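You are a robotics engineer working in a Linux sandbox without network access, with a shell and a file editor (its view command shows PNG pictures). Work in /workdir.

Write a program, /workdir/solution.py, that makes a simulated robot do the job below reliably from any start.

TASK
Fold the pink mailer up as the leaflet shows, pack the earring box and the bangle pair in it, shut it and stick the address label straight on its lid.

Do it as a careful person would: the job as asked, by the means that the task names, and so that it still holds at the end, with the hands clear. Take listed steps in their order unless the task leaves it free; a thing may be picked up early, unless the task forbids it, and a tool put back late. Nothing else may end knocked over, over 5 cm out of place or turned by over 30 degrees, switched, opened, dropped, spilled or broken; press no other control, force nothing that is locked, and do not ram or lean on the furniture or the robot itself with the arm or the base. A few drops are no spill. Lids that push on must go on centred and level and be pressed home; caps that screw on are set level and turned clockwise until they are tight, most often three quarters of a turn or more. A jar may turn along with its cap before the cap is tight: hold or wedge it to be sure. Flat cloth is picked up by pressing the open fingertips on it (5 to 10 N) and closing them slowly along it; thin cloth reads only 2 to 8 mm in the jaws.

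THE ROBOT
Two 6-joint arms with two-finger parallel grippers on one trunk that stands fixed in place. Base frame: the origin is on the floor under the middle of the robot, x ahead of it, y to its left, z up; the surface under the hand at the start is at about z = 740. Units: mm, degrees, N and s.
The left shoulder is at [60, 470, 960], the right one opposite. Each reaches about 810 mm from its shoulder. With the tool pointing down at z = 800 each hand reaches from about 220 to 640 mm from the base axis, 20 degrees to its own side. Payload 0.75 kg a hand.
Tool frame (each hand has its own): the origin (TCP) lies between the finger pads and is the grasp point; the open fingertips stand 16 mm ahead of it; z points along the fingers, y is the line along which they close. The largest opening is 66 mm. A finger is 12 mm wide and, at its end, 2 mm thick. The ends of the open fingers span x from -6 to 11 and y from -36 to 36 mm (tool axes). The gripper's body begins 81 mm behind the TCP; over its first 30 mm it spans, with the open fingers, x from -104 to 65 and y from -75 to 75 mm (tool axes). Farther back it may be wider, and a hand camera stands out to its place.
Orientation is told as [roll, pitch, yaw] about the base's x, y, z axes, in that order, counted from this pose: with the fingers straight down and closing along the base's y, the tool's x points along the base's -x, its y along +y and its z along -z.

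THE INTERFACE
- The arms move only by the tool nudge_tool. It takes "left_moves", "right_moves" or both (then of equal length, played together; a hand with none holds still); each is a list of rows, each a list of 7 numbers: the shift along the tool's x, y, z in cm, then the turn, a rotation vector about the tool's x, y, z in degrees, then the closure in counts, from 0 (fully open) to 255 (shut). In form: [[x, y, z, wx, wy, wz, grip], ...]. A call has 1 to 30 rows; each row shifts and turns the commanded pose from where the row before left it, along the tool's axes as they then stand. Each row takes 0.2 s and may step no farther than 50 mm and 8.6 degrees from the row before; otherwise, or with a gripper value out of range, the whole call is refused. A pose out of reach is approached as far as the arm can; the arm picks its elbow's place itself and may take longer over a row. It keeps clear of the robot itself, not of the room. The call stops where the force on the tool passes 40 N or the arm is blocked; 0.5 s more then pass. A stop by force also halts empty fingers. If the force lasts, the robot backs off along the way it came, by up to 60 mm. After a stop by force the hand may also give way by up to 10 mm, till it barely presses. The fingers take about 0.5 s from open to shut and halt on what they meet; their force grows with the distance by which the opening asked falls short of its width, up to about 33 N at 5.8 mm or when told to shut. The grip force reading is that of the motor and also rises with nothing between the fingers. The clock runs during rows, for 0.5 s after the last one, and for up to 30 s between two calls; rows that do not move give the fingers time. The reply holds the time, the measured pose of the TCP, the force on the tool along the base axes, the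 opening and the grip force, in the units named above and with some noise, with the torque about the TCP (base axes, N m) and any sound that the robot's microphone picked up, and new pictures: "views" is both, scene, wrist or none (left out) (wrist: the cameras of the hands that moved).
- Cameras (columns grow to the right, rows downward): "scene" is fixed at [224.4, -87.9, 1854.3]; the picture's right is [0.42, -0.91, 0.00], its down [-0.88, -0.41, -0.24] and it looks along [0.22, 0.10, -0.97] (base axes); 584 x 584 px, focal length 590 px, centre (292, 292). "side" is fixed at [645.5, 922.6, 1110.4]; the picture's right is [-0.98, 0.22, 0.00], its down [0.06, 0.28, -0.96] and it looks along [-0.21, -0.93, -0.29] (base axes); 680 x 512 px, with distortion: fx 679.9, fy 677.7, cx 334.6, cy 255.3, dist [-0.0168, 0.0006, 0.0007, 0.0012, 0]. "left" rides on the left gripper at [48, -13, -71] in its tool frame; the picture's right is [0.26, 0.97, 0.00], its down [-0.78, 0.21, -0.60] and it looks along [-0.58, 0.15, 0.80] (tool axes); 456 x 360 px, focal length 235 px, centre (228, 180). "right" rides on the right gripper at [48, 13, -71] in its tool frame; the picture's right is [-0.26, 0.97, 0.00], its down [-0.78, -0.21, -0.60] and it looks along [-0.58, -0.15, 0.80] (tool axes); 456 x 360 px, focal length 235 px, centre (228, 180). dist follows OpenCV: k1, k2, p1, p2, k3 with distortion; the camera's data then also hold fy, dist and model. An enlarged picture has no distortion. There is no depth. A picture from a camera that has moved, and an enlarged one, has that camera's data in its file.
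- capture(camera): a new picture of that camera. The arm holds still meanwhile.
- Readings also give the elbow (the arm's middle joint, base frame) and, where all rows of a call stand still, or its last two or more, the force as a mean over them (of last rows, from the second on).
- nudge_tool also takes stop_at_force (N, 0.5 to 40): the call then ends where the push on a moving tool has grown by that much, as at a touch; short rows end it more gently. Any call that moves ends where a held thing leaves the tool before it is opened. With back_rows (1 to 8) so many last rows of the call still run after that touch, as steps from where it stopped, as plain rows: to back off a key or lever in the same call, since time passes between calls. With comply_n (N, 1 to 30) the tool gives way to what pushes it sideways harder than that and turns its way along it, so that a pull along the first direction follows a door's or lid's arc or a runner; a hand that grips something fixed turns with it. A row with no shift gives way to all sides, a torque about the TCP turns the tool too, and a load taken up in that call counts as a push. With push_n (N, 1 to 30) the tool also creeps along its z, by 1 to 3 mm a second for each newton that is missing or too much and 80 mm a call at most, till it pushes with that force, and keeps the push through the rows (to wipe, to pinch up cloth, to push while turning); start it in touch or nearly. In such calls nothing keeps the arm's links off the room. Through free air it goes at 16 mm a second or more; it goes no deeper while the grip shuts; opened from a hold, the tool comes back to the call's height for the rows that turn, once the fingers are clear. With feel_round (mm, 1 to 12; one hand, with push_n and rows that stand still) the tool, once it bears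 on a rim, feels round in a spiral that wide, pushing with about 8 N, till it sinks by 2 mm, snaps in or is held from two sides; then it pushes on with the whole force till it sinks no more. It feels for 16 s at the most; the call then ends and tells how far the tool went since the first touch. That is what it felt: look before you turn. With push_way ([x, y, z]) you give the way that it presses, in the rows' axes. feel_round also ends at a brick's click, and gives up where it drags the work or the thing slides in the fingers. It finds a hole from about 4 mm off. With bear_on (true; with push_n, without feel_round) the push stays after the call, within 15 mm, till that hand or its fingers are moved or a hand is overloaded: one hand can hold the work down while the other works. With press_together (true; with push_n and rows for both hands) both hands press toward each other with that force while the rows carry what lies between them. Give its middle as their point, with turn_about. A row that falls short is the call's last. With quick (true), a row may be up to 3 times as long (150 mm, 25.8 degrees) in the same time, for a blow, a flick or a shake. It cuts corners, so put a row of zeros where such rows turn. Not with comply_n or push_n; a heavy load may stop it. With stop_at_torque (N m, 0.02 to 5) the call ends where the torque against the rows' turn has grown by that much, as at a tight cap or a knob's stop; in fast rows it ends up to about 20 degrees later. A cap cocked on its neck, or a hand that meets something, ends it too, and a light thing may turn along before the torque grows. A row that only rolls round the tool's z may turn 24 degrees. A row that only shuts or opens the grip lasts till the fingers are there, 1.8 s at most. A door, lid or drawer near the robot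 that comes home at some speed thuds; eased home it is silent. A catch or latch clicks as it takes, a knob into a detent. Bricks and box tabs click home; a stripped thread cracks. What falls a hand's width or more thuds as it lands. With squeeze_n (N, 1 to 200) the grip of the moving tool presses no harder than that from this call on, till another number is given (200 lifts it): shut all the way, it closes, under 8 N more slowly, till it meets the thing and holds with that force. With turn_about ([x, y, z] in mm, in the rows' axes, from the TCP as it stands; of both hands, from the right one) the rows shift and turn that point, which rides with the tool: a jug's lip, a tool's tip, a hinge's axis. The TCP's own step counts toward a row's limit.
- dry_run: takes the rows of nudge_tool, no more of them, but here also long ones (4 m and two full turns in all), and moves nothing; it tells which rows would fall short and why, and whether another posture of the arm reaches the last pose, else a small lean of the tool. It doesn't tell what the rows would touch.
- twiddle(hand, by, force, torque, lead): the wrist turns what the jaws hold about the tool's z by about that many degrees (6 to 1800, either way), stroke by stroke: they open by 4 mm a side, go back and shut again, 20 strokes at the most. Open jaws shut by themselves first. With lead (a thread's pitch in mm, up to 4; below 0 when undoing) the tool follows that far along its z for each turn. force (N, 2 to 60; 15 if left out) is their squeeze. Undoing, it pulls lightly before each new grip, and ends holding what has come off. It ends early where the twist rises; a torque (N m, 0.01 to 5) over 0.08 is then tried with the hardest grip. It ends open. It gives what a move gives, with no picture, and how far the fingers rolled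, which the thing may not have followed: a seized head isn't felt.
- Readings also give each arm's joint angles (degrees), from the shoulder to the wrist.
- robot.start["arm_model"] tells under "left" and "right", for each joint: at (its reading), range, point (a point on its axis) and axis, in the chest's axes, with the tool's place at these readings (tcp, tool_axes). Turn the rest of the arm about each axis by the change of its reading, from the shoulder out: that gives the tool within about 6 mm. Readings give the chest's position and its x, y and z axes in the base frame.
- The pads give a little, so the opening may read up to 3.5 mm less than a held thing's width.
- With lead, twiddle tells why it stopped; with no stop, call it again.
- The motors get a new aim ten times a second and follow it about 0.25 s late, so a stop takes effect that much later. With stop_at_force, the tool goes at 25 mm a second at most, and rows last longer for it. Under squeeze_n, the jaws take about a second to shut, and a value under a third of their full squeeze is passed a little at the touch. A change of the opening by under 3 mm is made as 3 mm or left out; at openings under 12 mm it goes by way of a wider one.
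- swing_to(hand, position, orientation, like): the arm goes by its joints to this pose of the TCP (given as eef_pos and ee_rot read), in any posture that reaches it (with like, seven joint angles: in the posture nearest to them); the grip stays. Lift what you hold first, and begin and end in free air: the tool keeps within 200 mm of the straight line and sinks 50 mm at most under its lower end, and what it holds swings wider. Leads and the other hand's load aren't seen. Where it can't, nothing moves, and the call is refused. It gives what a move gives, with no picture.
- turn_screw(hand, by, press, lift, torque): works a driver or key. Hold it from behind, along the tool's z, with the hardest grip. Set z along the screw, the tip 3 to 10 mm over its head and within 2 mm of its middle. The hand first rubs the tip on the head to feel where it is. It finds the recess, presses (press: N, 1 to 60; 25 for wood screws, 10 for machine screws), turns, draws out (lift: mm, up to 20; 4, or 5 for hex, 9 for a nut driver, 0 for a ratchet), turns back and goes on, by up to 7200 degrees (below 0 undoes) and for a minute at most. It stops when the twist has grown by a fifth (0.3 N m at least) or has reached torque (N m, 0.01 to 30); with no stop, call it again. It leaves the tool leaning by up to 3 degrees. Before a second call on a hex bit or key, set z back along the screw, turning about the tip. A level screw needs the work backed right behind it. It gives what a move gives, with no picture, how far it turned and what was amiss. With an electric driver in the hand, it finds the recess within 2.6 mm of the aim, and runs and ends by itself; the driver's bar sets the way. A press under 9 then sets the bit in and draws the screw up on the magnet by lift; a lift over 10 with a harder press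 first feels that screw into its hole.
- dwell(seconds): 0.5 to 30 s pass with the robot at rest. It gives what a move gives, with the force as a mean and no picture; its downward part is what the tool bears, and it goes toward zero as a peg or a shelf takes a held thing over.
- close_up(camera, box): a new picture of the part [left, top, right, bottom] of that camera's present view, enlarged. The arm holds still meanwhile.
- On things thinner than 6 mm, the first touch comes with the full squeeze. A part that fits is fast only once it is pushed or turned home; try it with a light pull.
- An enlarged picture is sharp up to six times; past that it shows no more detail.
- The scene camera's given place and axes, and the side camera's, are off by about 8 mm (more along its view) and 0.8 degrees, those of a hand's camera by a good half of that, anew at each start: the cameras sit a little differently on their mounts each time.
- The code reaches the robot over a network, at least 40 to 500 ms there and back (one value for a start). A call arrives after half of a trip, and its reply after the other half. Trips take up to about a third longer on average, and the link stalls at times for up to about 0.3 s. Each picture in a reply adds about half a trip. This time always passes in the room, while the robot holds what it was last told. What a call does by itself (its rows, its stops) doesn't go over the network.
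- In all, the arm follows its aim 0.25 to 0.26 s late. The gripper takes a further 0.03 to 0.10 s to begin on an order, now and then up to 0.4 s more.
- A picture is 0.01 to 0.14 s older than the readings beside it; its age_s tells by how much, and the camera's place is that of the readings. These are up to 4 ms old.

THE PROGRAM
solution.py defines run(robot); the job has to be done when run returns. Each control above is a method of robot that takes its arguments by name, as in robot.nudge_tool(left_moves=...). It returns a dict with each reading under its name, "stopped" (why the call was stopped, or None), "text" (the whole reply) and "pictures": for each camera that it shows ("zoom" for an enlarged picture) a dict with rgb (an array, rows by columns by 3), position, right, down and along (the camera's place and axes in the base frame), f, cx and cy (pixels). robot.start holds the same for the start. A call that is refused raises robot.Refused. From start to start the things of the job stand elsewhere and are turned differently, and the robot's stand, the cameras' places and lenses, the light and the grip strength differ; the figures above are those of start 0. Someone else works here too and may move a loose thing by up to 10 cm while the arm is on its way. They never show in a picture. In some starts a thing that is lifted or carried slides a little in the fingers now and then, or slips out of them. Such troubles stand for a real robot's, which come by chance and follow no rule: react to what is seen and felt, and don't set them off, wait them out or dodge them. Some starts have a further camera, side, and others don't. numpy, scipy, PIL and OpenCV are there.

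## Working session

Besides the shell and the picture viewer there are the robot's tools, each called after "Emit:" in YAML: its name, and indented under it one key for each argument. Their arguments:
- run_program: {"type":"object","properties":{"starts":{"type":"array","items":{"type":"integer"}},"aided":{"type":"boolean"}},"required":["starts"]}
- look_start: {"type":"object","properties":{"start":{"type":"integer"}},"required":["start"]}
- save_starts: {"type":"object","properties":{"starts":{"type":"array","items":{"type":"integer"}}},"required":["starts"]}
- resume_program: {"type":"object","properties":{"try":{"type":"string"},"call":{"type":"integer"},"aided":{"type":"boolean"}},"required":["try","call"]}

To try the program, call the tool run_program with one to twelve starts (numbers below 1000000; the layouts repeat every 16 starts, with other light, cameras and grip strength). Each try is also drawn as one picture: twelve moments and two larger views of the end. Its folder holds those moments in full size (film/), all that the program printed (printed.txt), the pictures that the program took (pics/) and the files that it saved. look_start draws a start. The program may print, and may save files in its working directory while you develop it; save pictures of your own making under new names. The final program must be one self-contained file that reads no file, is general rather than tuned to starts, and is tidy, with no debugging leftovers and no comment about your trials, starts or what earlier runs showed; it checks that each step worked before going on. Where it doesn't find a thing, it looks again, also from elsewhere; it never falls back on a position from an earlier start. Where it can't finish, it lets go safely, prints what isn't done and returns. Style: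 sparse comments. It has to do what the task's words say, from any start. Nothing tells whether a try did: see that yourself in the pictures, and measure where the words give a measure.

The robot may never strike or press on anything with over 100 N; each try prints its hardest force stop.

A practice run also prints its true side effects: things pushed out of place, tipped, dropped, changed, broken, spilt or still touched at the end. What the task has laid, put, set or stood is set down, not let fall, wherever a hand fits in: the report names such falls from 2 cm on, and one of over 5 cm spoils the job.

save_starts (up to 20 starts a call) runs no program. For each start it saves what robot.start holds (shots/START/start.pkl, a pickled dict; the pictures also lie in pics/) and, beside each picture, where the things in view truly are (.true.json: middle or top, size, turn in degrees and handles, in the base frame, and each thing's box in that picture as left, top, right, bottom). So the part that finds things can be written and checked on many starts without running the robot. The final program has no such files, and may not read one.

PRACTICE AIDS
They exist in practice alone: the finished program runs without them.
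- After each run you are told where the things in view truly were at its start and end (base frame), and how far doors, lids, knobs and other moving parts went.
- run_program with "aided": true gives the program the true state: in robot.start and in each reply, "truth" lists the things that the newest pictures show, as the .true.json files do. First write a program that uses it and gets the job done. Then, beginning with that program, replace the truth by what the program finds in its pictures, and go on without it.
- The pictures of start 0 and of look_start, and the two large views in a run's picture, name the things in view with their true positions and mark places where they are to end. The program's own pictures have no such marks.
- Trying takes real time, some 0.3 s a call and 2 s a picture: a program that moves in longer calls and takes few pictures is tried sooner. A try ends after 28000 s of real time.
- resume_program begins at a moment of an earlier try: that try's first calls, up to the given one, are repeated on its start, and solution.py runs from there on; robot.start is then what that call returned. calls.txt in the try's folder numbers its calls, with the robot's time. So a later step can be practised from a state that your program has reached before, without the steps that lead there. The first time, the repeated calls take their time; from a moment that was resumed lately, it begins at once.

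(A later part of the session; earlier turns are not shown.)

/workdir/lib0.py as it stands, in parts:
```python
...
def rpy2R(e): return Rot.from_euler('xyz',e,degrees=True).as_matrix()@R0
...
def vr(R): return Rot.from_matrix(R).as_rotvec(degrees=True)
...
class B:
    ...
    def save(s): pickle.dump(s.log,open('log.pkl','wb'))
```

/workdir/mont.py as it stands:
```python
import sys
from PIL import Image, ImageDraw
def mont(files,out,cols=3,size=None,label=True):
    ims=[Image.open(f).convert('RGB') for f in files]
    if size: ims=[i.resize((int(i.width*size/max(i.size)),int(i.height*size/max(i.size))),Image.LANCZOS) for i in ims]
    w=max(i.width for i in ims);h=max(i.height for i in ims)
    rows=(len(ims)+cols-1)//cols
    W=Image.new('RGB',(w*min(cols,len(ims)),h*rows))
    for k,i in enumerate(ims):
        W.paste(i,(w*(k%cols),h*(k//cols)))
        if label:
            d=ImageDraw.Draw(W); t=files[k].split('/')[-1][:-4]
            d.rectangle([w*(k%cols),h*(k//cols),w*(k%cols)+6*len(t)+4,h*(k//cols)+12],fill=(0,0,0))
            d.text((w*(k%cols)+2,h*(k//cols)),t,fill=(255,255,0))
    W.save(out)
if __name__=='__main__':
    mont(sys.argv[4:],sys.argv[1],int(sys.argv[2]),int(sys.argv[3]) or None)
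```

```bash
cd /workdir; D=$(ls -d runs/* | tail -1); ls $D $D/pics; cat $D/printed.txt
```

```text
runs/003_start3:
calls.txt
film
film.png
log.pkl
pics
printed.txt
solution.py

runs/003_start3/pics:
000_left.json
000_left.png
000_right.json
000_right.png
000_scene.json
000_scene.png
000_side.json
000_side.png
003_scene.json
003_scene.png
004_zoom.json
004_zoom.png
005_zoom.json
005_zoom.png
006_zoom.json
006_zoom.png
007_zoom.json
007_zoom.png
012_right.json
012_right.png
040_right.json
040_right.png
042_right.json
042_right.png
043_right.json
043_right.png
044_right.json
044_right.png
046_right.json
046_right.png
047_right.json
047_right.png
048_right.json
048_right.png
050_right.json
050_right.png
051_right.json
051_right.png
054_left.json
054_left.png
055_left.json
055_left.png
056_left.json
056_left.png
058_left.json
058_left.png
059_left.json
059_left.png
060_left.json
060_left.png
062_left.json
062_left.png
063_left.json
063_left.png
064_left.json
064_left.png
066_left.json
066_left.png
067_side.json
067_side.png
068_zoom.json
068_zoom.png
069_left.json
069_left.png
071_side.json
071_side.png
072_zoom.json
072_zoom.png
073_left.json
073_left.png
074_side.json
074_side.png
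075_zoom.json
075_zoom.png
076_left.json
076_left.png
078_side.json
078_side.png
079_zoom.json
079_zoom.png
  1  left t=1.4 p [330.6 418.4 995. ] err [ 0.6 -1.6 -5. ] rerr [ 0.1  1.1 -0. ] F [1.9, -0.3, 0.1] w 65.9 0.1  
  2  right t=3.5 p [ 330.2 -418.4  995.3] err [ 0.2  1.6 -4.7] rerr [-0.3  1.2 -0.1] F [2.4, 0.7, -0.1] w 65.9 0.0  
  8 zero right t=5.4 p [ 329.9 -418.4  994.8] err [-0.1  1.6 -5.2] rerr [-0.3  1.2 -0.1] F [2.1, -0.6, 0.9] w 65.9 0.2  ["right joints allow a turn about the tool's z of: [160.0, -180.0]"]
  9 zero right t=6.3 p [ 329.8 -418.4  994.7] err [-0.2  1.6 -5.3] rerr [-0.3  1.2 -0.1] F [2.2, 0.2, 0.4] w 65.9 0.0  ["right joints allow a turn about the tool's z of: [160.0, -180.0]"]
every row is in reach
right hand would fall short: row 1 (row 1: the arm is stretched; short by 564.0 mm and 0.0 degrees; no clear posture reaches the last pose from here)
 12 over right t=9.3 p [298.7 -55.2 939.7] err [ -1.3  -5.2 -10.3] rerr [-1.2  0.7  0.2] F [-2.1, -2.4, -0.4] w 0.0 23.1  ["right joints allow a turn about the tool's z of: [110.0, -230.0]"]
 13 (1, 0, 0) right t=10.2 p [299.8 -53.4 940.6] err [-1.2 -3.4 -9.4] rerr [-1.2  0.7  0.1] F [-1.9, -4.0, -0.7] w 0.0 23.4  ["right joints allow a turn about the tool's z of: [110.0, -230.0]"]
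 14 (1, 0, 0) right t=11.1 p [299.9 -53.2 940.5] err [-2.1 -3.2 -9.5] rerr [-1.2  0.7  0.1] F [-2.3, -3.6, -1.5] w 0.0 22.6  ["right joints allow a turn about the tool's z of: [110.0, -230.0]"]
 15 (1, 0, 0) right t=11.9 p [300.  -53.1 940.5] err [-3.  -3.1 -9.5] rerr [-1.2  0.7  0.1] F [-1.1, -3.1, -1.1] w 0.0 23.7  ["right joints allow a turn about the tool's z of: [110.0, -230.0]"]
 16 (2, 0, 0) right t=12.8 p [300.4 -52.4 940.2] err [-4.6 -2.4 -9.8] rerr [-1.2  0.7  0.1] F [-2.6, -4.0, -1.3] w 0.0 22.8  ["right joints allow a turn about the tool's z of: [110.0, -230.0]"]
 17 (2, 0, 0) right t=13.6 p [302.9 -52.4 940.9] err [-4.1 -2.4 -9.1] rerr [-1.2  0.7  0.1] F [-2.8, -4.1, -1.3] w 0.0 23.8  ["right joints allow a turn about the tool's z of: [110.0, -230.0]"]
 18 (-2, 0, 0) right t=14.5 p [303.  -52.3 941. ] err [-2.  -2.3 -9. ] rerr [-1.2  0.7  0.1] F [-1.9, -2.4, -0.7] w 0.0 23.0  ["right joints allow a turn about the tool's z of: [110.0, -230.0]"]
 19 (-2, 0, 0) right t=15.4 p [303.1 -52.1 940.9] err [ 0.1 -2.1 -9.1] rerr [-1.2  0.7  0.1] F [0.7, -0.4, 0.1] w 0.0 22.5  ["right joints allow a turn about the tool's z of: [110.0, -230.0]"]
 20 (-2, 0, 0) right t=16.2 p [303.1 -51.7 940.6] err [ 2.1 -1.7 -9.4] rerr [-1.1  0.6  0. ] F [1.9, 2.1, 0.5] w 0.0 23.2  ["right joints allow a turn about the tool's z of: [110.0, -230.0]"]
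 21 (-2, 0, 0) right t=17.0 p [302.  -52.2 938.5] err [  3.   -2.2 -11.5] rerr [-1.2  0.7 -0.1] F [1.9, 1.8, -0.2] w 0.0 23.5  ["right joints allow a turn about the tool's z of: [110.0, -230.0]"]
 22 (0, 0, 2) right t=17.9 p [301.  -52.4 938.5] err [  2.   -2.4 -13.5] rerr [-1.4  0.8 -0.1] F [0.4, 1.5, -0.3] w 0.0 22.4  ["right joints allow a turn about the tool's z of: [110.0, -230.0]"]
 23 (0, 0, 2) right t=18.8 p [300.4 -53.1 938.5] err [  1.4  -3.1 -15.5] rerr [-1.6  0.9 -0.1] F [1.3, 2.0, -0.4] w 0.0 23.1  ["right joints allow a turn about the tool's z of: [110.0, -230.0]"]
 24 (0, 0, 2) right t=19.6 p [299.7 -54.3 938.6] err [  0.7  -4.3 -17.4] rerr [-1.9  1.1 -0.1] F [1.0, 0.9, -0.8] w 0.0 22.9  ["right joints allow a turn about the tool's z of: [110.0, -230.0]"]
 25 (0, 0, 2) right t=20.5 p [299.  -55.4 939. ] err [  0.   -5.4 -19. ] rerr [-2.2  1.2 -0.1] F [0.6, 0.0, -0.8] w 0.0 23.1  ["right joints allow a turn about the tool's z of: [110.0, -230.0]"]
 26 (0, 0, -2) right t=21.4 p [299.1 -55.  939.2] err [  0.1  -5.  -16.8] rerr [-2.   1.2 -0.1] F [0.6, 0.0, -0.5] w 0.0 23.5  ["right joints allow a turn about the tool's z of: [110.0, -230.0]"]
 27 (0, 0, -2) right t=22.2 p [299.8 -53.9 939.4] err [  0.8  -3.9 -14.6] rerr [-1.8  1.  -0.1] F [0.3, 0.2, -0.9] w 0.0 23.0  ["right joints allow a turn about the tool's z of: [110.0, -230.0]"]
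 28 (0, 0, -2) right t=23.0 p [300.6 -52.5 939.3] err [  1.6  -2.5 -12.7] rerr [-1.4  0.8 -0.1] F [0.3, 1.4, 0.9] w 0.0 22.8  ["right joints allow a turn about the tool's z of: [110.0, -230.0]"]
 29 (0, 0, -2) right t=23.9 p [300.4 -52.3 938.1] err [  1.4  -2.3 -11.9] rerr [-1.3  0.7 -0.1] F [1.4, 1.5, 0.6] w 0.0 23.6  ["right joints allow a turn about the tool's z of: [110.0, -230.0]"]
 30 (0, 2, 0) right t=24.7 p [300.  -52.8 938.1] err [  1.   -4.8 -11.9] rerr [-1.4  0.8 -0.1] F [-1.2, -1.6, -1.6] w 0.0 22.7  ["right joints allow a turn about the tool's z of: [110.0, -230.0]"]
 31 (0, 2, 0) right t=25.6 p [300.1 -51.3 940.7] err [ 1.1 -5.3 -9.3] rerr [-1.2  0.7 -0.1] F [-1.1, -2.7, -1.2] w 0.0 23.3  ["right joints allow a turn about the tool's z of: [110.0, -230.0]"]
 32 (0, 2, 0) right t=26.4 p [300.6 -49.9 940.4] err [ 1.6 -5.9 -9.6] rerr [-1.2  0.7 -0.1] F [-2.1, -4.3, -0.5] w 0.0 23.3  ["right joints allow a turn about the tool's z of: [110.0, -230.0]"]
 33 (0, -2, 0) right t=27.3 p [300.6 -49.5 940.4] err [ 1.6 -3.5 -9.6] rerr [-1.2  0.7 -0.1] F [-1.0, -0.5, 0.4] w 0.0 22.9  ["right joints allow a turn about the tool's z of: [110.0, -230.0]"]
 34 (0, -2, 0) right t=28.2 p [300.9 -49.1 940.1] err [ 1.9 -1.1 -9.9] rerr [-1.1  0.6 -0.1] F [1.4, 2.1, 0.8] w 0.0 23.3  ["right joints allow a turn about the tool's z of: [110.0, -230.0]"]
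 35 (0, -2, 0) right t=29.1 p [299.5 -51.3 936.1] err [  0.5  -1.3 -13.9] rerr [-1.5  0.9 -0.1] F [1.8, 2.8, 0.5] w 0.0 23.0  ["right joints allow a turn about the tool's z of: [110.0, -230.0]"]
 36 look right t=30.5 p [326.2  -5.2 889.4] err [ -3.8  -5.2 -10.6] rerr [-1.1  0.5 -0.1] F [-2.8, -4.1, -0.2] w 65.7 0.1  ["right joints allow a turn about the tool's z of: [110.0, -230.0]"]
 37 look right t=32.0 p [328.5  -0.6 844.9] err [-1.5 -0.6 -5.1] rerr [-0.6  0.3 -0.1] F [0.6, 1.2, 1.3] w 65.7 0.2  ["right joints allow a turn about the tool's z of: [110.0, -230.0]"]
 38 look right t=34.7 p [324.2 -32.3 830.2] err [ -5.8  -2.3 -19.8] rerr [-1.9  1.1  0. ] F [2.6, 4.3, -0.9] w 65.7 0.1  ["right joints allow a turn about the tool's z of: [170.0, -170.0]"]
 39 look right t=36.5 p [396.  -33.1 889.5] err [ -4.   -3.1 -10.5] rerr [-1.2  0.8 -0.3] F [-3.2, -4.5, -0.5] w 65.7 0.0  ["right joints allow a turn about the tool's z of: [180.0, -160.0]"]
 40 look right t=38.4 p [373.7  -2.9 838.7] err [ -6.3  -2.9 -11.3] rerr [-1.2  0.8  0.1] F [-5.0, -4.5, -0.1] w 65.7 0.1  ["right joints allow a turn about the tool's z of: [190.0, -150.0]"]
 41 look right t=41.1 p [379.2  -6.  829.2] err [ -0.8  -6.  -20.8] rerr [-1.7  1.3 -0.1] F [4.3, 2.4, -1.3] w 65.7 0.0  ["right joints allow a turn about the tool's z of: [140.0, -200.0]"]
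 42 look right t=43.0 p [379.6  -5.2 829.7] err [ -0.4  -5.2 -20.3] rerr [-1.6  1.4  0.2] F [3.1, 3.0, -1.3] w 65.7 0.0  ["right joints allow a turn about the tool's z of: [90.0, -250.0]"]
 43 look right t=45.0 p [372.7  25.5 886.1] err [ -7.3  -4.5 -13.9] rerr [-1.3  1.1  0.2] F [-2.5, -2.6, 0.3] w 65.7 0.0  ["right joints allow a turn about the tool's z of: [150.0, -200.0]"]
 44 look right t=47.1 p [330.1  -4.7 890.3] err [ 0.1 -4.7 -9.7] rerr [-1.2  0.9  0.1] F [-3.2, -5.2, -0.8] w 65.7 0.2  ["right joints allow a turn about the tool's z of: [110.0, -230.0]"]
 45  right t=50.0 p [ 331.2 -419.5  994.8] err [ 1.2  0.5 -5.2] rerr [-0.2  1.1 -0.1] F [2.7, -0.3, -0.6] w 65.7 0.0  ["right joints allow a turn about the tool's z of: [160.0, -180.0]"]
 46 look left t=53.1 p [328.9  54.8 889.7] err [ -1.1   4.8 -10.3] rerr [ 1.1  0.8 -0.4] F [-3.1, 3.0, -0.6] w 65.9 0.1  ["left joints allow a turn about the tool's z of: [230.0, -110.0]"]
 47 look left t=54.6 p [331.1  51.6 845.3] err [ 1.1  1.6 -4.7] rerr [ 0.5  0.4 -0.2] F [-0.1, -0.8, 0.8] w 65.9 0.1  ["left joints allow a turn about the tool's z of: [230.0, -110.0]"]
 48 look left t=57.3 p [330.1  52.3 843.6] err [ 0.1  2.3 -6.4] rerr [0.6 0.6 0.5] F [0.2, 0.6, 0.7] w 65.9 0.1  ["left joints allow a turn about the tool's z of: [170.0, -170.0]"]
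 49 look left t=59.0 p [396.8  53.6 889.8] err [ -3.2   3.6 -10.2] rerr [1.1 1.1 0.4] F [-2.8, 3.8, 0.5] w 65.9 0.0  ["left joints allow a turn about the tool's z of: [160.0, -180.0]"]
 50 look left t=60.9 p [379.8  52.3 842.9] err [-0.2  2.3 -7.1] rerr [0.9 0.3 0.1] F [0.1, 0.6, 0.6] w 65.9 0.0  ["left joints allow a turn about the tool's z of: [150.0, -200.0]"]
 51 look left t=63.6 p [378.   55.1 832.5] err [ -2.    5.1 -17.5] rerr [ 1.3  1.3 -0.2] F [3.0, -1.3, -1.5] w 65.9 0.1  ["left joints allow a turn about the tool's z of: [190.0, -150.0]"]
 52 look left t=65.6 p [377.9  54.8 832. ] err [ -2.1   4.8 -18. ] rerr [ 1.7  1.2 -0.1] F [1.9, -2.4, -0.8] w 65.9 0.1  ["left joints allow a turn about the tool's z of: [250.0, -100.0]"]
 53 look left t=67.5 p [375.6  33.7 886.7] err [ -4.4   3.7 -13.3] rerr [1.3 1.1 0.1] F [-1.9, 1.9, 0.2] w 65.9 0.0  ["left joints allow a turn about the tool's z of: [180.0, -160.0]"]
 54 look left t=69.6 p [327.5  55.  892.5] err [-2.5  5.  -7.5] rerr [ 1.1  1.  -0.3] F [-1.4, 3.7, -0.4] w 65.9 0.1  ["left joints allow a turn about the tool's z of: [230.0, -110.0]"]
 55 side left t=72.5 p [325.7 398.9 897. ] err [-4.3 -1.1 -3. ] rerr [0.2 1.2 0.2] F [2.7, -0.7, -0.5] w 65.9 0.1  ["left joints allow a turn about the tool's z of: [190.0, -160.0]"]
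 58 side left t=74.9 p [325.3 399.1 896.8] err [-4.7 -0.9 -3.2] rerr [0.2 1.2 0.1] F [2.0, -0.7, -0.2] w 0.0 25.5  ["left joints allow a turn about the tool's z of: [190.0, -160.0]"]
 61 side left t=78.8 p [327.3 399.7 896.4] err [-2.7 -0.3 -3.6] rerr [0.1 0.8 0.2] F [-0.7, -0.9, 1.4] w 65.9 0.0  ["left joints allow a turn about the tool's z of: [100.0, -250.0]"]
 64 side left t=81.0 p [326.8 399.9 896.4] err [-3.2 -0.1 -3.6] rerr [0.1 0.9 0.2] F [0.5, -0.3, -0.2] w 0.0 23.2  ["left joints allow a turn about the tool's z of: [100.0, -250.0]"]
100.41157126426697
```

```bash
cd /workdir; P=runs/003_start3/pics; python3 mont.py a.png 4 0 $P/012_right.png $P/04[02346-8]_right.png $P/05[01]_right.png $P/05[4569]_left.png $P/069_left.png $P/073_left.png;  python3 mont.py b.png 2 900 $P/068_zoom.png $P/072_zoom.png $P/075_zoom.png $P/079_zoom.png
```

```text
(no output)
```

View /workdir/a.png

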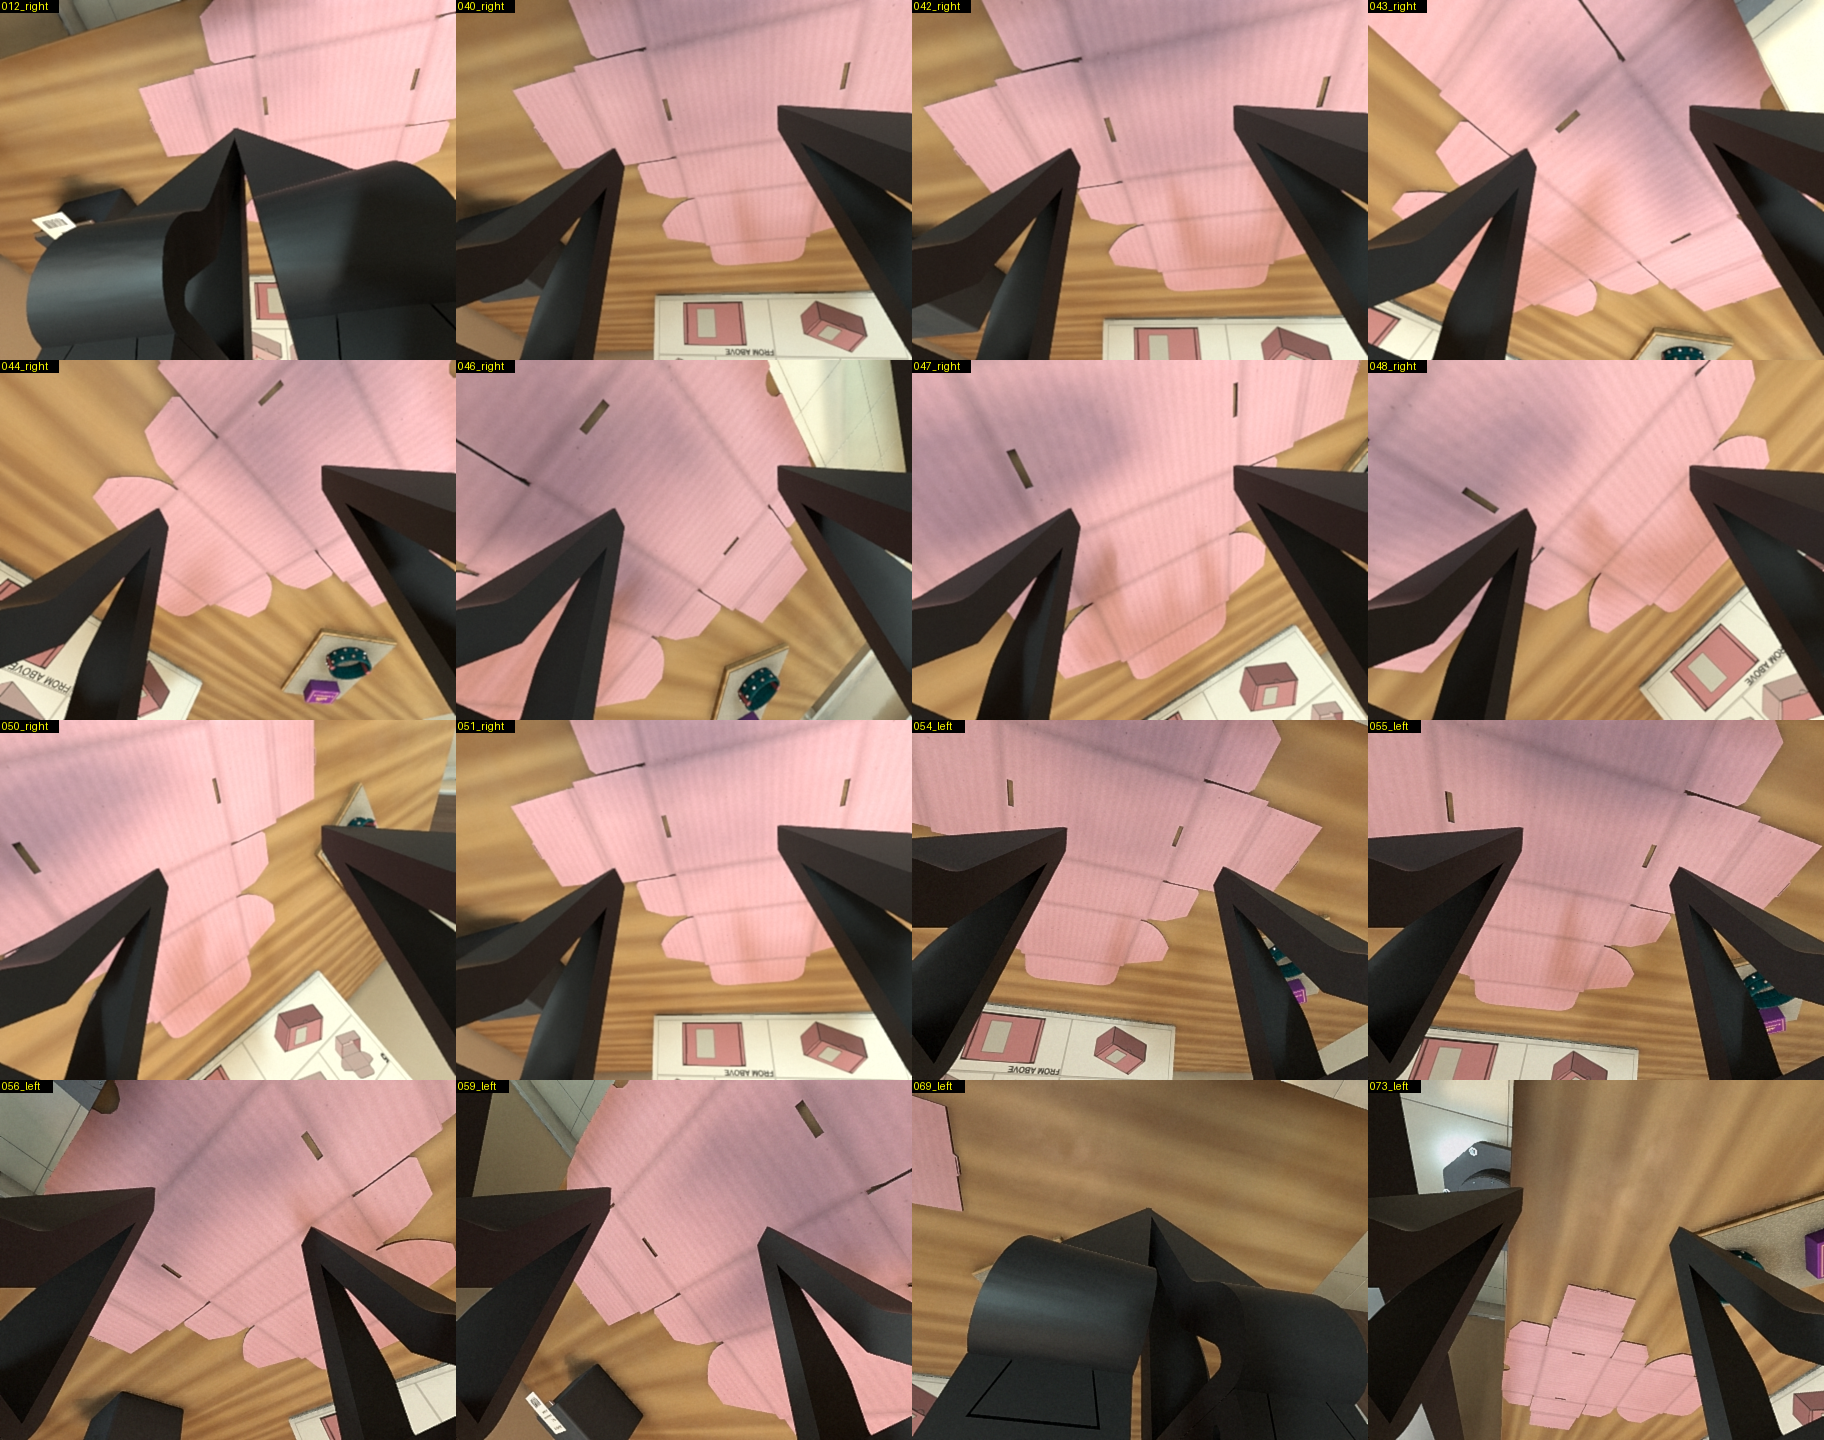

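View /workdir/b.png

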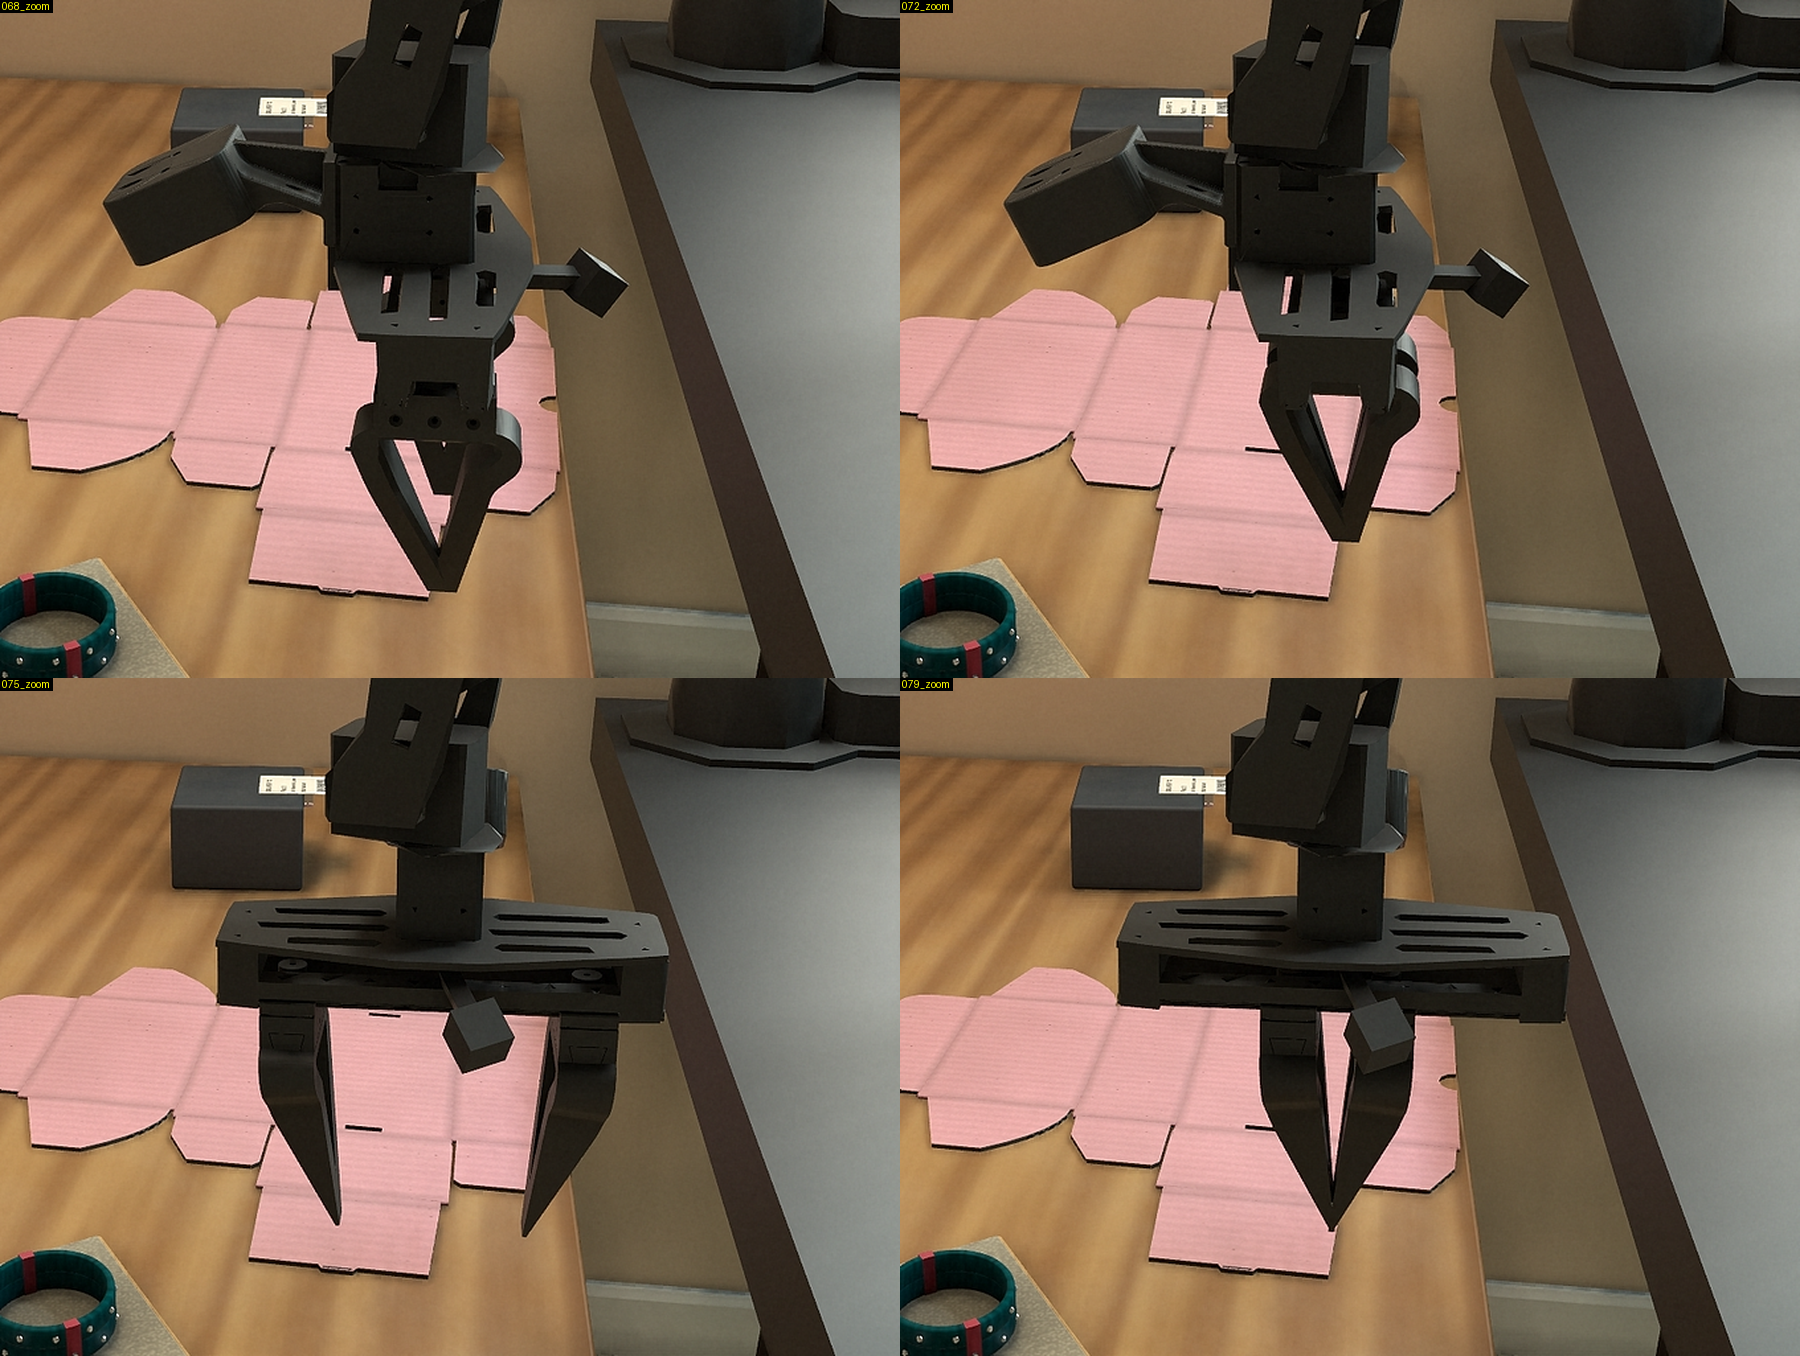

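```bash
cd /workdir; cat > kin.py <<'E'
import numpy as np
from lib0 import *
SIDE={'left':1,'right':-1}
def Rx(a): c,s=np.cos(a),np.sin(a); return np.array([[1,0,0],[0,c,-s],[0,s,c]])
def Ry(a): c,s=np.cos(a),np.sin(a); return np.array([[c,0,s],[0,1,0],[-s,0,c]])
def Rz(a): c,s=np.cos(a),np.sin(a); return np.array([[c,-s,0],[s,c,0],[0,0,1]])
def chain(h,q):
    s=SIDE[h]; a=np.radians(q)
    o=np.array([60,470.*s,960]); P=[];A=[]
    R=np.eye(3); P.append(o);A.append(-s*R[:,2]); R=R@Rz(-s*a[0])
    P.append(o);A.append(R[:,1]); R=R@Ry(a[1]); e=o+R@[60,0,300]
    P.append(e);A.append(R[:,1]); R=R@Ry(a[2]); w=e+R@[0,0,300]
    P.append(w);A.append(-s*R[:,2]); R=R@Rz(-s*a[3])
    P.append(w);A.append(R[:,1]); R=R@Ry(a[4])
    P.append(w);A.append(-s*R[:,2]); R=R@Rz(-s*a[5])
    return w+R@[0,0,199.75],R,np.array(P),np.array(A)
def fk(h,q): return chain(h,q)[:2]
def jac(h,q):
    p,R,P,A=chain(h,q); return np.vstack([np.cross(A,p-P).T*np.pi/180,A.T])
def ik(h,p,R,q0):
    q=np.array(q0,float)
    for i in range(60):
        a,Q=fk(h,q); e=np.r_[p-a,vr(R@Q.T)]
        if abs(e).max()<1e-4: break
        d=np.linalg.solve(jac(h,q),e); q+=d*min(1,15/abs(d).max())
    return q
def q6(r,h): return np.delete(r[h+'_joint angles'],2)
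E
cat > an1.py <<'E'
from kin import *
np.set_printoptions(precision=2,suppress=True,linewidth=200)
L=pickle.load(open('runs/003_start3/log.pkl','rb'))
prev={}
for i,l in enumerate(L):
    r=l['reply']
    if l['name'] not in('nudge_tool','swing_to'): continue
    h='left' if 'left_moves' in l['args'] or l['args'].get('hand')=='left' else 'right'
    q=q6(r,h); p,R=fk(h,q)
    qc=ik(h,*l['cmd'][h],q)
    print(i+1,h,l['tag'],'fk',np.abs(p-r[h+'_eef_pos']).max().round(1),np.abs(vr(R@rpy2R(r[h+'_ee_rot']).T)).max().round(1),'q',q,'e',q-qc,'dq',(qc-prev.get(h,qc)).round(1)); prev[h]=qc
E
python3 an1.py
```

```text
1 left  fk 0.5 0.1 q [ 10.7 -13.5 117.2   0.1  77.4  10.6] e [ 0.21  1.21 -0.15  0.1   0.04  0.11] dq [0. 0. 0. 0. 0. 0.]
2 right  fk 0.5 0.1 q [ 10.9 -13.5 117.1   0.   77.6  10.9] e [ 0.41  1.21 -0.25 -0.    0.24  0.41] dq [0. 0. 0. 0. 0. 0.]
8 right zero fk 0.3 0.1 q [ 10.8 -13.5 117.3   0.   77.5  10.9] e [ 0.31  1.21 -0.05 -0.    0.14  0.41] dq [-0.  0.  0. -0. -0.  0.]
9 right zero fk 0.4 0.1 q [ 10.8 -13.6 117.3   0.   77.5  10.9] e [ 0.31  1.11 -0.05  0.    0.14  0.41] dq [ 0. -0. -0. -0.  0.  0.]
12 right over fk 0.5 0.1 q [60.1 27.1 74.5  0.  79.8 59.8] e [-0.16  0.45  1.27  0.   -0.32 -0.46] dq [ 49.8  41.4 -44.1  -0.    2.8  49.8]
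13 right (1, 0, 0) fk 0.7 0.1 q [60.1 27.5 73.8  0.  80.2 59.9] e [-0.05  0.75  0.74  0.    0.01 -0.25] dq [-0.1  0.1 -0.2  0.   0.1 -0.1]
14 right (1, 0, 0) fk 0.3 0.1 q [60.1 27.5 73.7  0.  80.2 59.9] e [ 0.05  0.64  0.81  0.   -0.05 -0.15] dq [-0.1  0.1 -0.2  0.   0.1 -0.1]
15 right (1, 0, 0) fk 0.9 0.1 q [60.1 27.6 73.7  0.  80.2 59.9] e [ 0.15  0.64  0.98 -0.   -0.12 -0.05] dq [-0.1  0.1 -0.2  0.   0.1 -0.1]
16 right (2, 0, 0) fk 0.8 0.1 q [60.1 27.8 73.4  0.  80.3 59.9] e [ 0.36  0.63  1.03 -0.   -0.16  0.16] dq [-0.2  0.2 -0.3  0.   0.1 -0.2]
17 right (2, 0, 0) fk 0.6 0.1 q [59.8 28.  72.9  0.  80.6 59.7] e [ 0.26  0.61  0.88 -0.    0.    0.16] dq [-0.2  0.2 -0.4 -0.   0.1 -0.2]
18 right (-2, 0, 0) fk 0.3 0.0 q [59.8 28.  72.8  0.  80.6 59.7] e [ 0.06  0.83  0.43 -0.    0.14 -0.04] dq [ 0.2 -0.2  0.4 -0.  -0.1  0.2]
19 right (-2, 0, 0) fk 0.4 0.1 q [59.8 28.  72.8  0.  80.5 59.7] e [-0.15  1.04  0.08  0.    0.18 -0.25] dq [ 0.2 -0.2  0.3 -0.  -0.1  0.2]
20 right (-2, 0, 0) fk 0.5 0.1 q [59.8 28.  72.8  0.  80.4 59.8] e [-0.35  1.25 -0.26  0.    0.21 -0.35] dq [ 0.2 -0.2  0.3 -0.  -0.1  0.2]
21 right (-2, 0, 0) fk 0.3 0.1 q [59.9 28.  73.2  0.  80.2 59.9] e [-0.46  1.45 -0.2   0.    0.14 -0.46] dq [ 0.2 -0.2  0.3 -0.  -0.1  0.2]
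22 right (0, 0, 2) fk 0.2 0.1 q [60.  28.  73.3  0.  80.3 60. ] e [-0.36  1.53  0.17  0.   -0.1  -0.36] dq [ 0.  -0.1 -0.3 -0.   0.3  0. ]
23 right (0, 0, 2) fk 0.5 0.1 q [60.  28.  73.3  0.  80.5 60. ] e [-0.36  1.6   0.44 -0.   -0.24 -0.36] dq [-0.  -0.1 -0.3  0.   0.3 -0. ]
24 right (0, 0, 2) fk 0.5 0.1 q [60.  28.  73.3  0.  80.9 60. ] e [-0.36  1.66  0.72 -0.   -0.18 -0.36] dq [-0.  -0.1 -0.3  0.   0.3 -0. ]
25 right (0, 0, 2) fk 0.6 0.1 q [60.  28.  73.3  0.  81.3 60. ] e [-0.36  1.73  1.   -0.   -0.13 -0.36] dq [-0.  -0.1 -0.3  0.   0.3 -0. ]
26 right (0, 0, -2) fk 0.8 0.2 q [60.  28.  73.3  0.  81.2 60. ] e [-0.36  1.66  0.72 -0.    0.12 -0.36] dq [ 0.   0.1  0.3 -0.  -0.3  0. ]
27 right (0, 0, -2) fk 0.4 0.1 q [60.  27.9 73.3  0.  80.9 60. ] e [-0.36  1.5   0.44  0.    0.16 -0.36] dq [ 0.   0.1  0.3 -0.  -0.3  0. ]
28 right (0, 0, -2) fk 0.4 0.1 q [60.1 27.9 73.3  0.  80.5 60.1] e [-0.26  1.43  0.17  0.    0.1  -0.26] dq [-0.   0.1  0.3  0.  -0.3 -0. ]
29 right (0, 0, -2) fk 0.4 0.1 q [60.1 27.9 73.5  0.  80.1 60.1] e [-0.26  1.35  0.1   0.    0.04 -0.26] dq [-0.   0.1  0.3  0.  -0.3 -0. ]
30 right (0, 2, 0) fk 0.6 0.1 q [60.1 27.9 73.5  0.  80.2 60.1] e [-0.37  0.99  0.7   0.   -0.09 -0.37] dq [ 0.1  0.4 -0.6  0.   0.2  0.1]
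31 right (0, 2, 0) fk 0.5 0.1 q [60.2 27.9 73.   0.  80.5 60.2] e [-0.39  0.62  0.8   0.   -0.02 -0.39] dq [ 0.1  0.4 -0.6  0.   0.2  0.1]
32 right (0, 2, 0) fk 0.6 0.1 q [60.2 28.3 72.5  0.  80.7 60.2] e [-0.51  0.65  0.91  0.   -0.06 -0.51] dq [ 0.1  0.4 -0.6 -0.   0.2  0.1]
33 right (0, -2, 0) fk 0.4 0.0 q [60.2 28.3 72.4  0.  80.7 60.3] e [-0.39  1.02  0.2   0.    0.18 -0.29] dq [-0.1 -0.4  0.6  0.  -0.2 -0.1]
34 right (0, -2, 0) fk 0.3 0.0 q [60.2 28.3 72.5  0.  80.5 60.3] e [-0.27  1.39 -0.3   0.    0.21 -0.17] dq [-0.1 -0.4  0.6 -0.  -0.2 -0.1]
35 right (0, -2, 0) fk 0.4 0.1 q [60.2 28.3 73.3  0.  80.2 60.3] e [-0.16  1.75 -0.1   0.    0.14 -0.06] dq [-0.1 -0.4  0.6 -0.  -0.2 -0.1]
36 right look fk 0.6 0.0 q [60.2 42.  58.4 -0.1 80.8 60.3] e [ 0.08  0.05  2.06 -0.1  -0.91  0.18] dq [ -0.2  15.4 -17.1   0.    1.7  -0.2]
37 right look fk 0.5 0.0 q [60.2 45.3 61.   0.  74.4 60.3] e [ 0.08  0.7  -0.2  -0.    0.21  0.18] dq [-0.   2.7  4.9  0.  -7.5 -0. ]
38 right look fk 0.4 0.0 q [58.9 41.2 71.6  0.  69.4 -1.1] e [ 0.43  2.2  -0.01  0.    0.01  0.43] dq [ -1.7  -5.6  10.4  -0.   -4.8 -61.7]
39 right look fk 0.7 0.1 q [52.4 46.4 50.2  0.  84.8 -7.3] e [ 0.09  0.5   1.13 -0.   -0.24  0.39] dq [ -6.2   6.9 -22.5   0.   15.6  -6.2]
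40 right look fk 0.3 0.1 q [ 46.3  58.7  41.5  28.8  89.2 -16.4] e [ 0.36  0.03  2.18 -0.21 -0.79 -0.27] dq [-6.4 12.8 -9.7 29.   5.  -8.4]
41 right look fk 0.4 0.1 q [48.8 38.3 82.5 29.4 41.8 30. ] e [-0.35  2.05  0.19 -0.03  0.07 -0.35] dq [  3.2 -22.4  43.    0.4 -48.3  46.5]
42 right look fk 0.2 0.1 q [54.4 34.9 88.6  6.5 28.9 79.3] e [-0.45  2.06 -0.    1.14  0.14 -1.54] dq [  5.7  -3.4   6.3 -24.1 -13.   50.5]
43 right look fk 0.9 0.1 q [49.5 34.3 82.  40.4 40.5 23.6] e [ 0.23  0.5   1.61  0.36 -0.2  -0.49] dq [ -5.6   1.   -8.2  34.7  11.9 -56.7]
44 right look fk 0.5 0.1 q [59.8 42.8 56.7  0.2 82.  59.6] e [-0.32  0.85  0.36  0.2   0.29 -0.52] dq [ 10.9   8.2 -24.1 -40.   41.   36. ]
45 right  fk 0.3 0.1 q [ 10.6 -13.4 117.1   0.   77.5  10.6] e [ 0.11  1.31 -0.25 -0.    0.14  0.11] dq [-49.6 -56.7  61.    0.   -4.4 -49.6]
46 left look fk 0.5 0.1 q [57.  32.9 74.5  0.1 73.9 56.6] e [-0.26  0.67  0.86  0.1  -0.23 -0.66] dq [ 46.8  46.9 -43.7  -0.   -3.2  46.8]
47 left look fk 0.6 0.1 q [57.  36.5 77.2  0.1 66.9 56.7] e [-0.26  0.79 -0.42  0.1   0.23 -0.56] dq [-0.   3.5  4.   0.  -7.5 -0. ]
48 left look fk 0.4 0.1 q [57.1 36.5 77.6  0.1 66.7 -2.5] e [-0.16  0.79 -0.02  0.1   0.03  0.24] dq [ -0.  -0.   0.   0.  -0. -60.]
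49 left look fk 0.4 0.1 q [51.  42.2 57.9  0.2 81.5 -8.7] e [-0.01  0.68  0.77  0.2   0.15  0.29] dq [ -6.3   5.8 -20.5   0.   14.7  -6.3]
50 left look fk 0.8 0.1 q [ 42.3  49.2  59.3  28.2  83.2 -23.8] e [-0.01  0.85 -0.13 -0.47  0.07  0.16] dq [ -8.7   6.8   2.3  28.7   1.8 -15. ]
51 left look fk 0.4 0.1 q [44.7 32.1 93.6 34.3 39.4 20.8] e [-0.31  1.89  0.2   0.37  0.11 -0.81] dq [  2.7 -18.1  34.    5.3 -43.8  45.6]
52 left look fk 0.7 0.1 q [50.8 28.6 99.9 10.9 24.4 71.8] e [-0.2   2.01  0.   -0.1   0.19 -0.34] dq [  6.   -3.6   6.5 -22.9 -15.1  50.5]
53 left look fk 0.8 0.1 q [44.3 27.2 94.5 46.1 39.4 13.2] e [ 0.06  0.94  0.88 -0.16 -0.2   0.23] dq [ -6.8  -0.3  -6.3  35.3  15.4 -59.2]
54 left look fk 0.4 0.1 q [57.1 32.7 74.4  0.3 74.4 56.7] e [-0.16  0.47  0.76  0.3   0.27 -0.56] dq [ 13.    6.  -20.  -46.3  34.5  44.3]
55 left side fk 0.1 0.1 q [ 14.9  -5.5 129.5   0.1  57.3  15. ] e [0.37 0.5  0.16 0.1  0.64 0.47] dq [-42.7 -38.2  55.7  -0.  -17.5 -42.7]
58 left side fk 0.3 0.2 q [ 14.9  -5.5 129.6   0.1  57.3  14.9] e [0.37 0.5  0.26 0.1  0.64 0.37] dq [ 0. -0.  0. -0. -0.  0.]
61 left side fk 0.3 0.1 q [ 14.6  -5.5 129.6   0.1  56.7 -75.2] e [0.07 0.5  0.26 0.1  0.04 0.27] dq [ -0.   0.  -0.   0.   0. -90.]
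64 left side fk 0.3 0.1 q [ 14.6  -5.5 129.6   0.1  56.9 -75.2] e [0.07 0.5  0.26 0.1  0.24 0.27] dq [-0. -0.  0. -0. -0.  0.]
```

```bash
cd /workdir; cat > rect.py <<'E'
import numpy as np, json, cv2
from PIL import Image
def loadcam(f):
    c=json.load(open(f[:-4]+'.json')); c['rgb']=np.array(Image.open(f).convert('RGB')); return c
def proj(c,P):
    d=P-np.array(c['position']); z=d@np.array(c['along'])
    return np.stack([c['cx']+c['f']*(d@np.array(c['right']))/z,c['cy']+c['f']*(d@np.array(c['down']))/z],-1)
def rectify(c,cen,yaw,box,s,z=743):
    xs=np.arange(box[0],box[2],1/s); ys=np.arange(box[3],box[1],-1/s)
    X,Y=np.meshgrid(xs,ys); a=np.radians(yaw)
    P=np.stack([cen[0]+X*np.cos(a)-Y*np.sin(a),cen[1]+X*np.sin(a)+Y*np.cos(a),X*0+z],-1)
    uv=(proj(c,P)-0.5).astype(np.float32)
    im=cv2.remap(c['rgb'],uv[...,0],uv[...,1],cv2.INTER_CUBIC)
    H,W=c['rgb'].shape[:2]
    return im,(uv[...,0]>1)&(uv[...,0]<W-2)&(uv[...,1]>1)&(uv[...,1]<H-2)
if __name__=='__main__':
    acc=0;n=0
    for k in range(4,8):
        im,m=rectify(loadcam(f'runs/003_start3/pics/00{k}_zoom.png'),(362,34),-92,(-240,-140,240,300),4)
        acc=acc+im*m[...,None].astype(float); n=n+m
    im=(acc/np.maximum(n,1)[...,None]).astype(np.uint8)
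    Image.fromarray(im).save('a.png')
E
python3 rect.py
```

```text
(no output)
```

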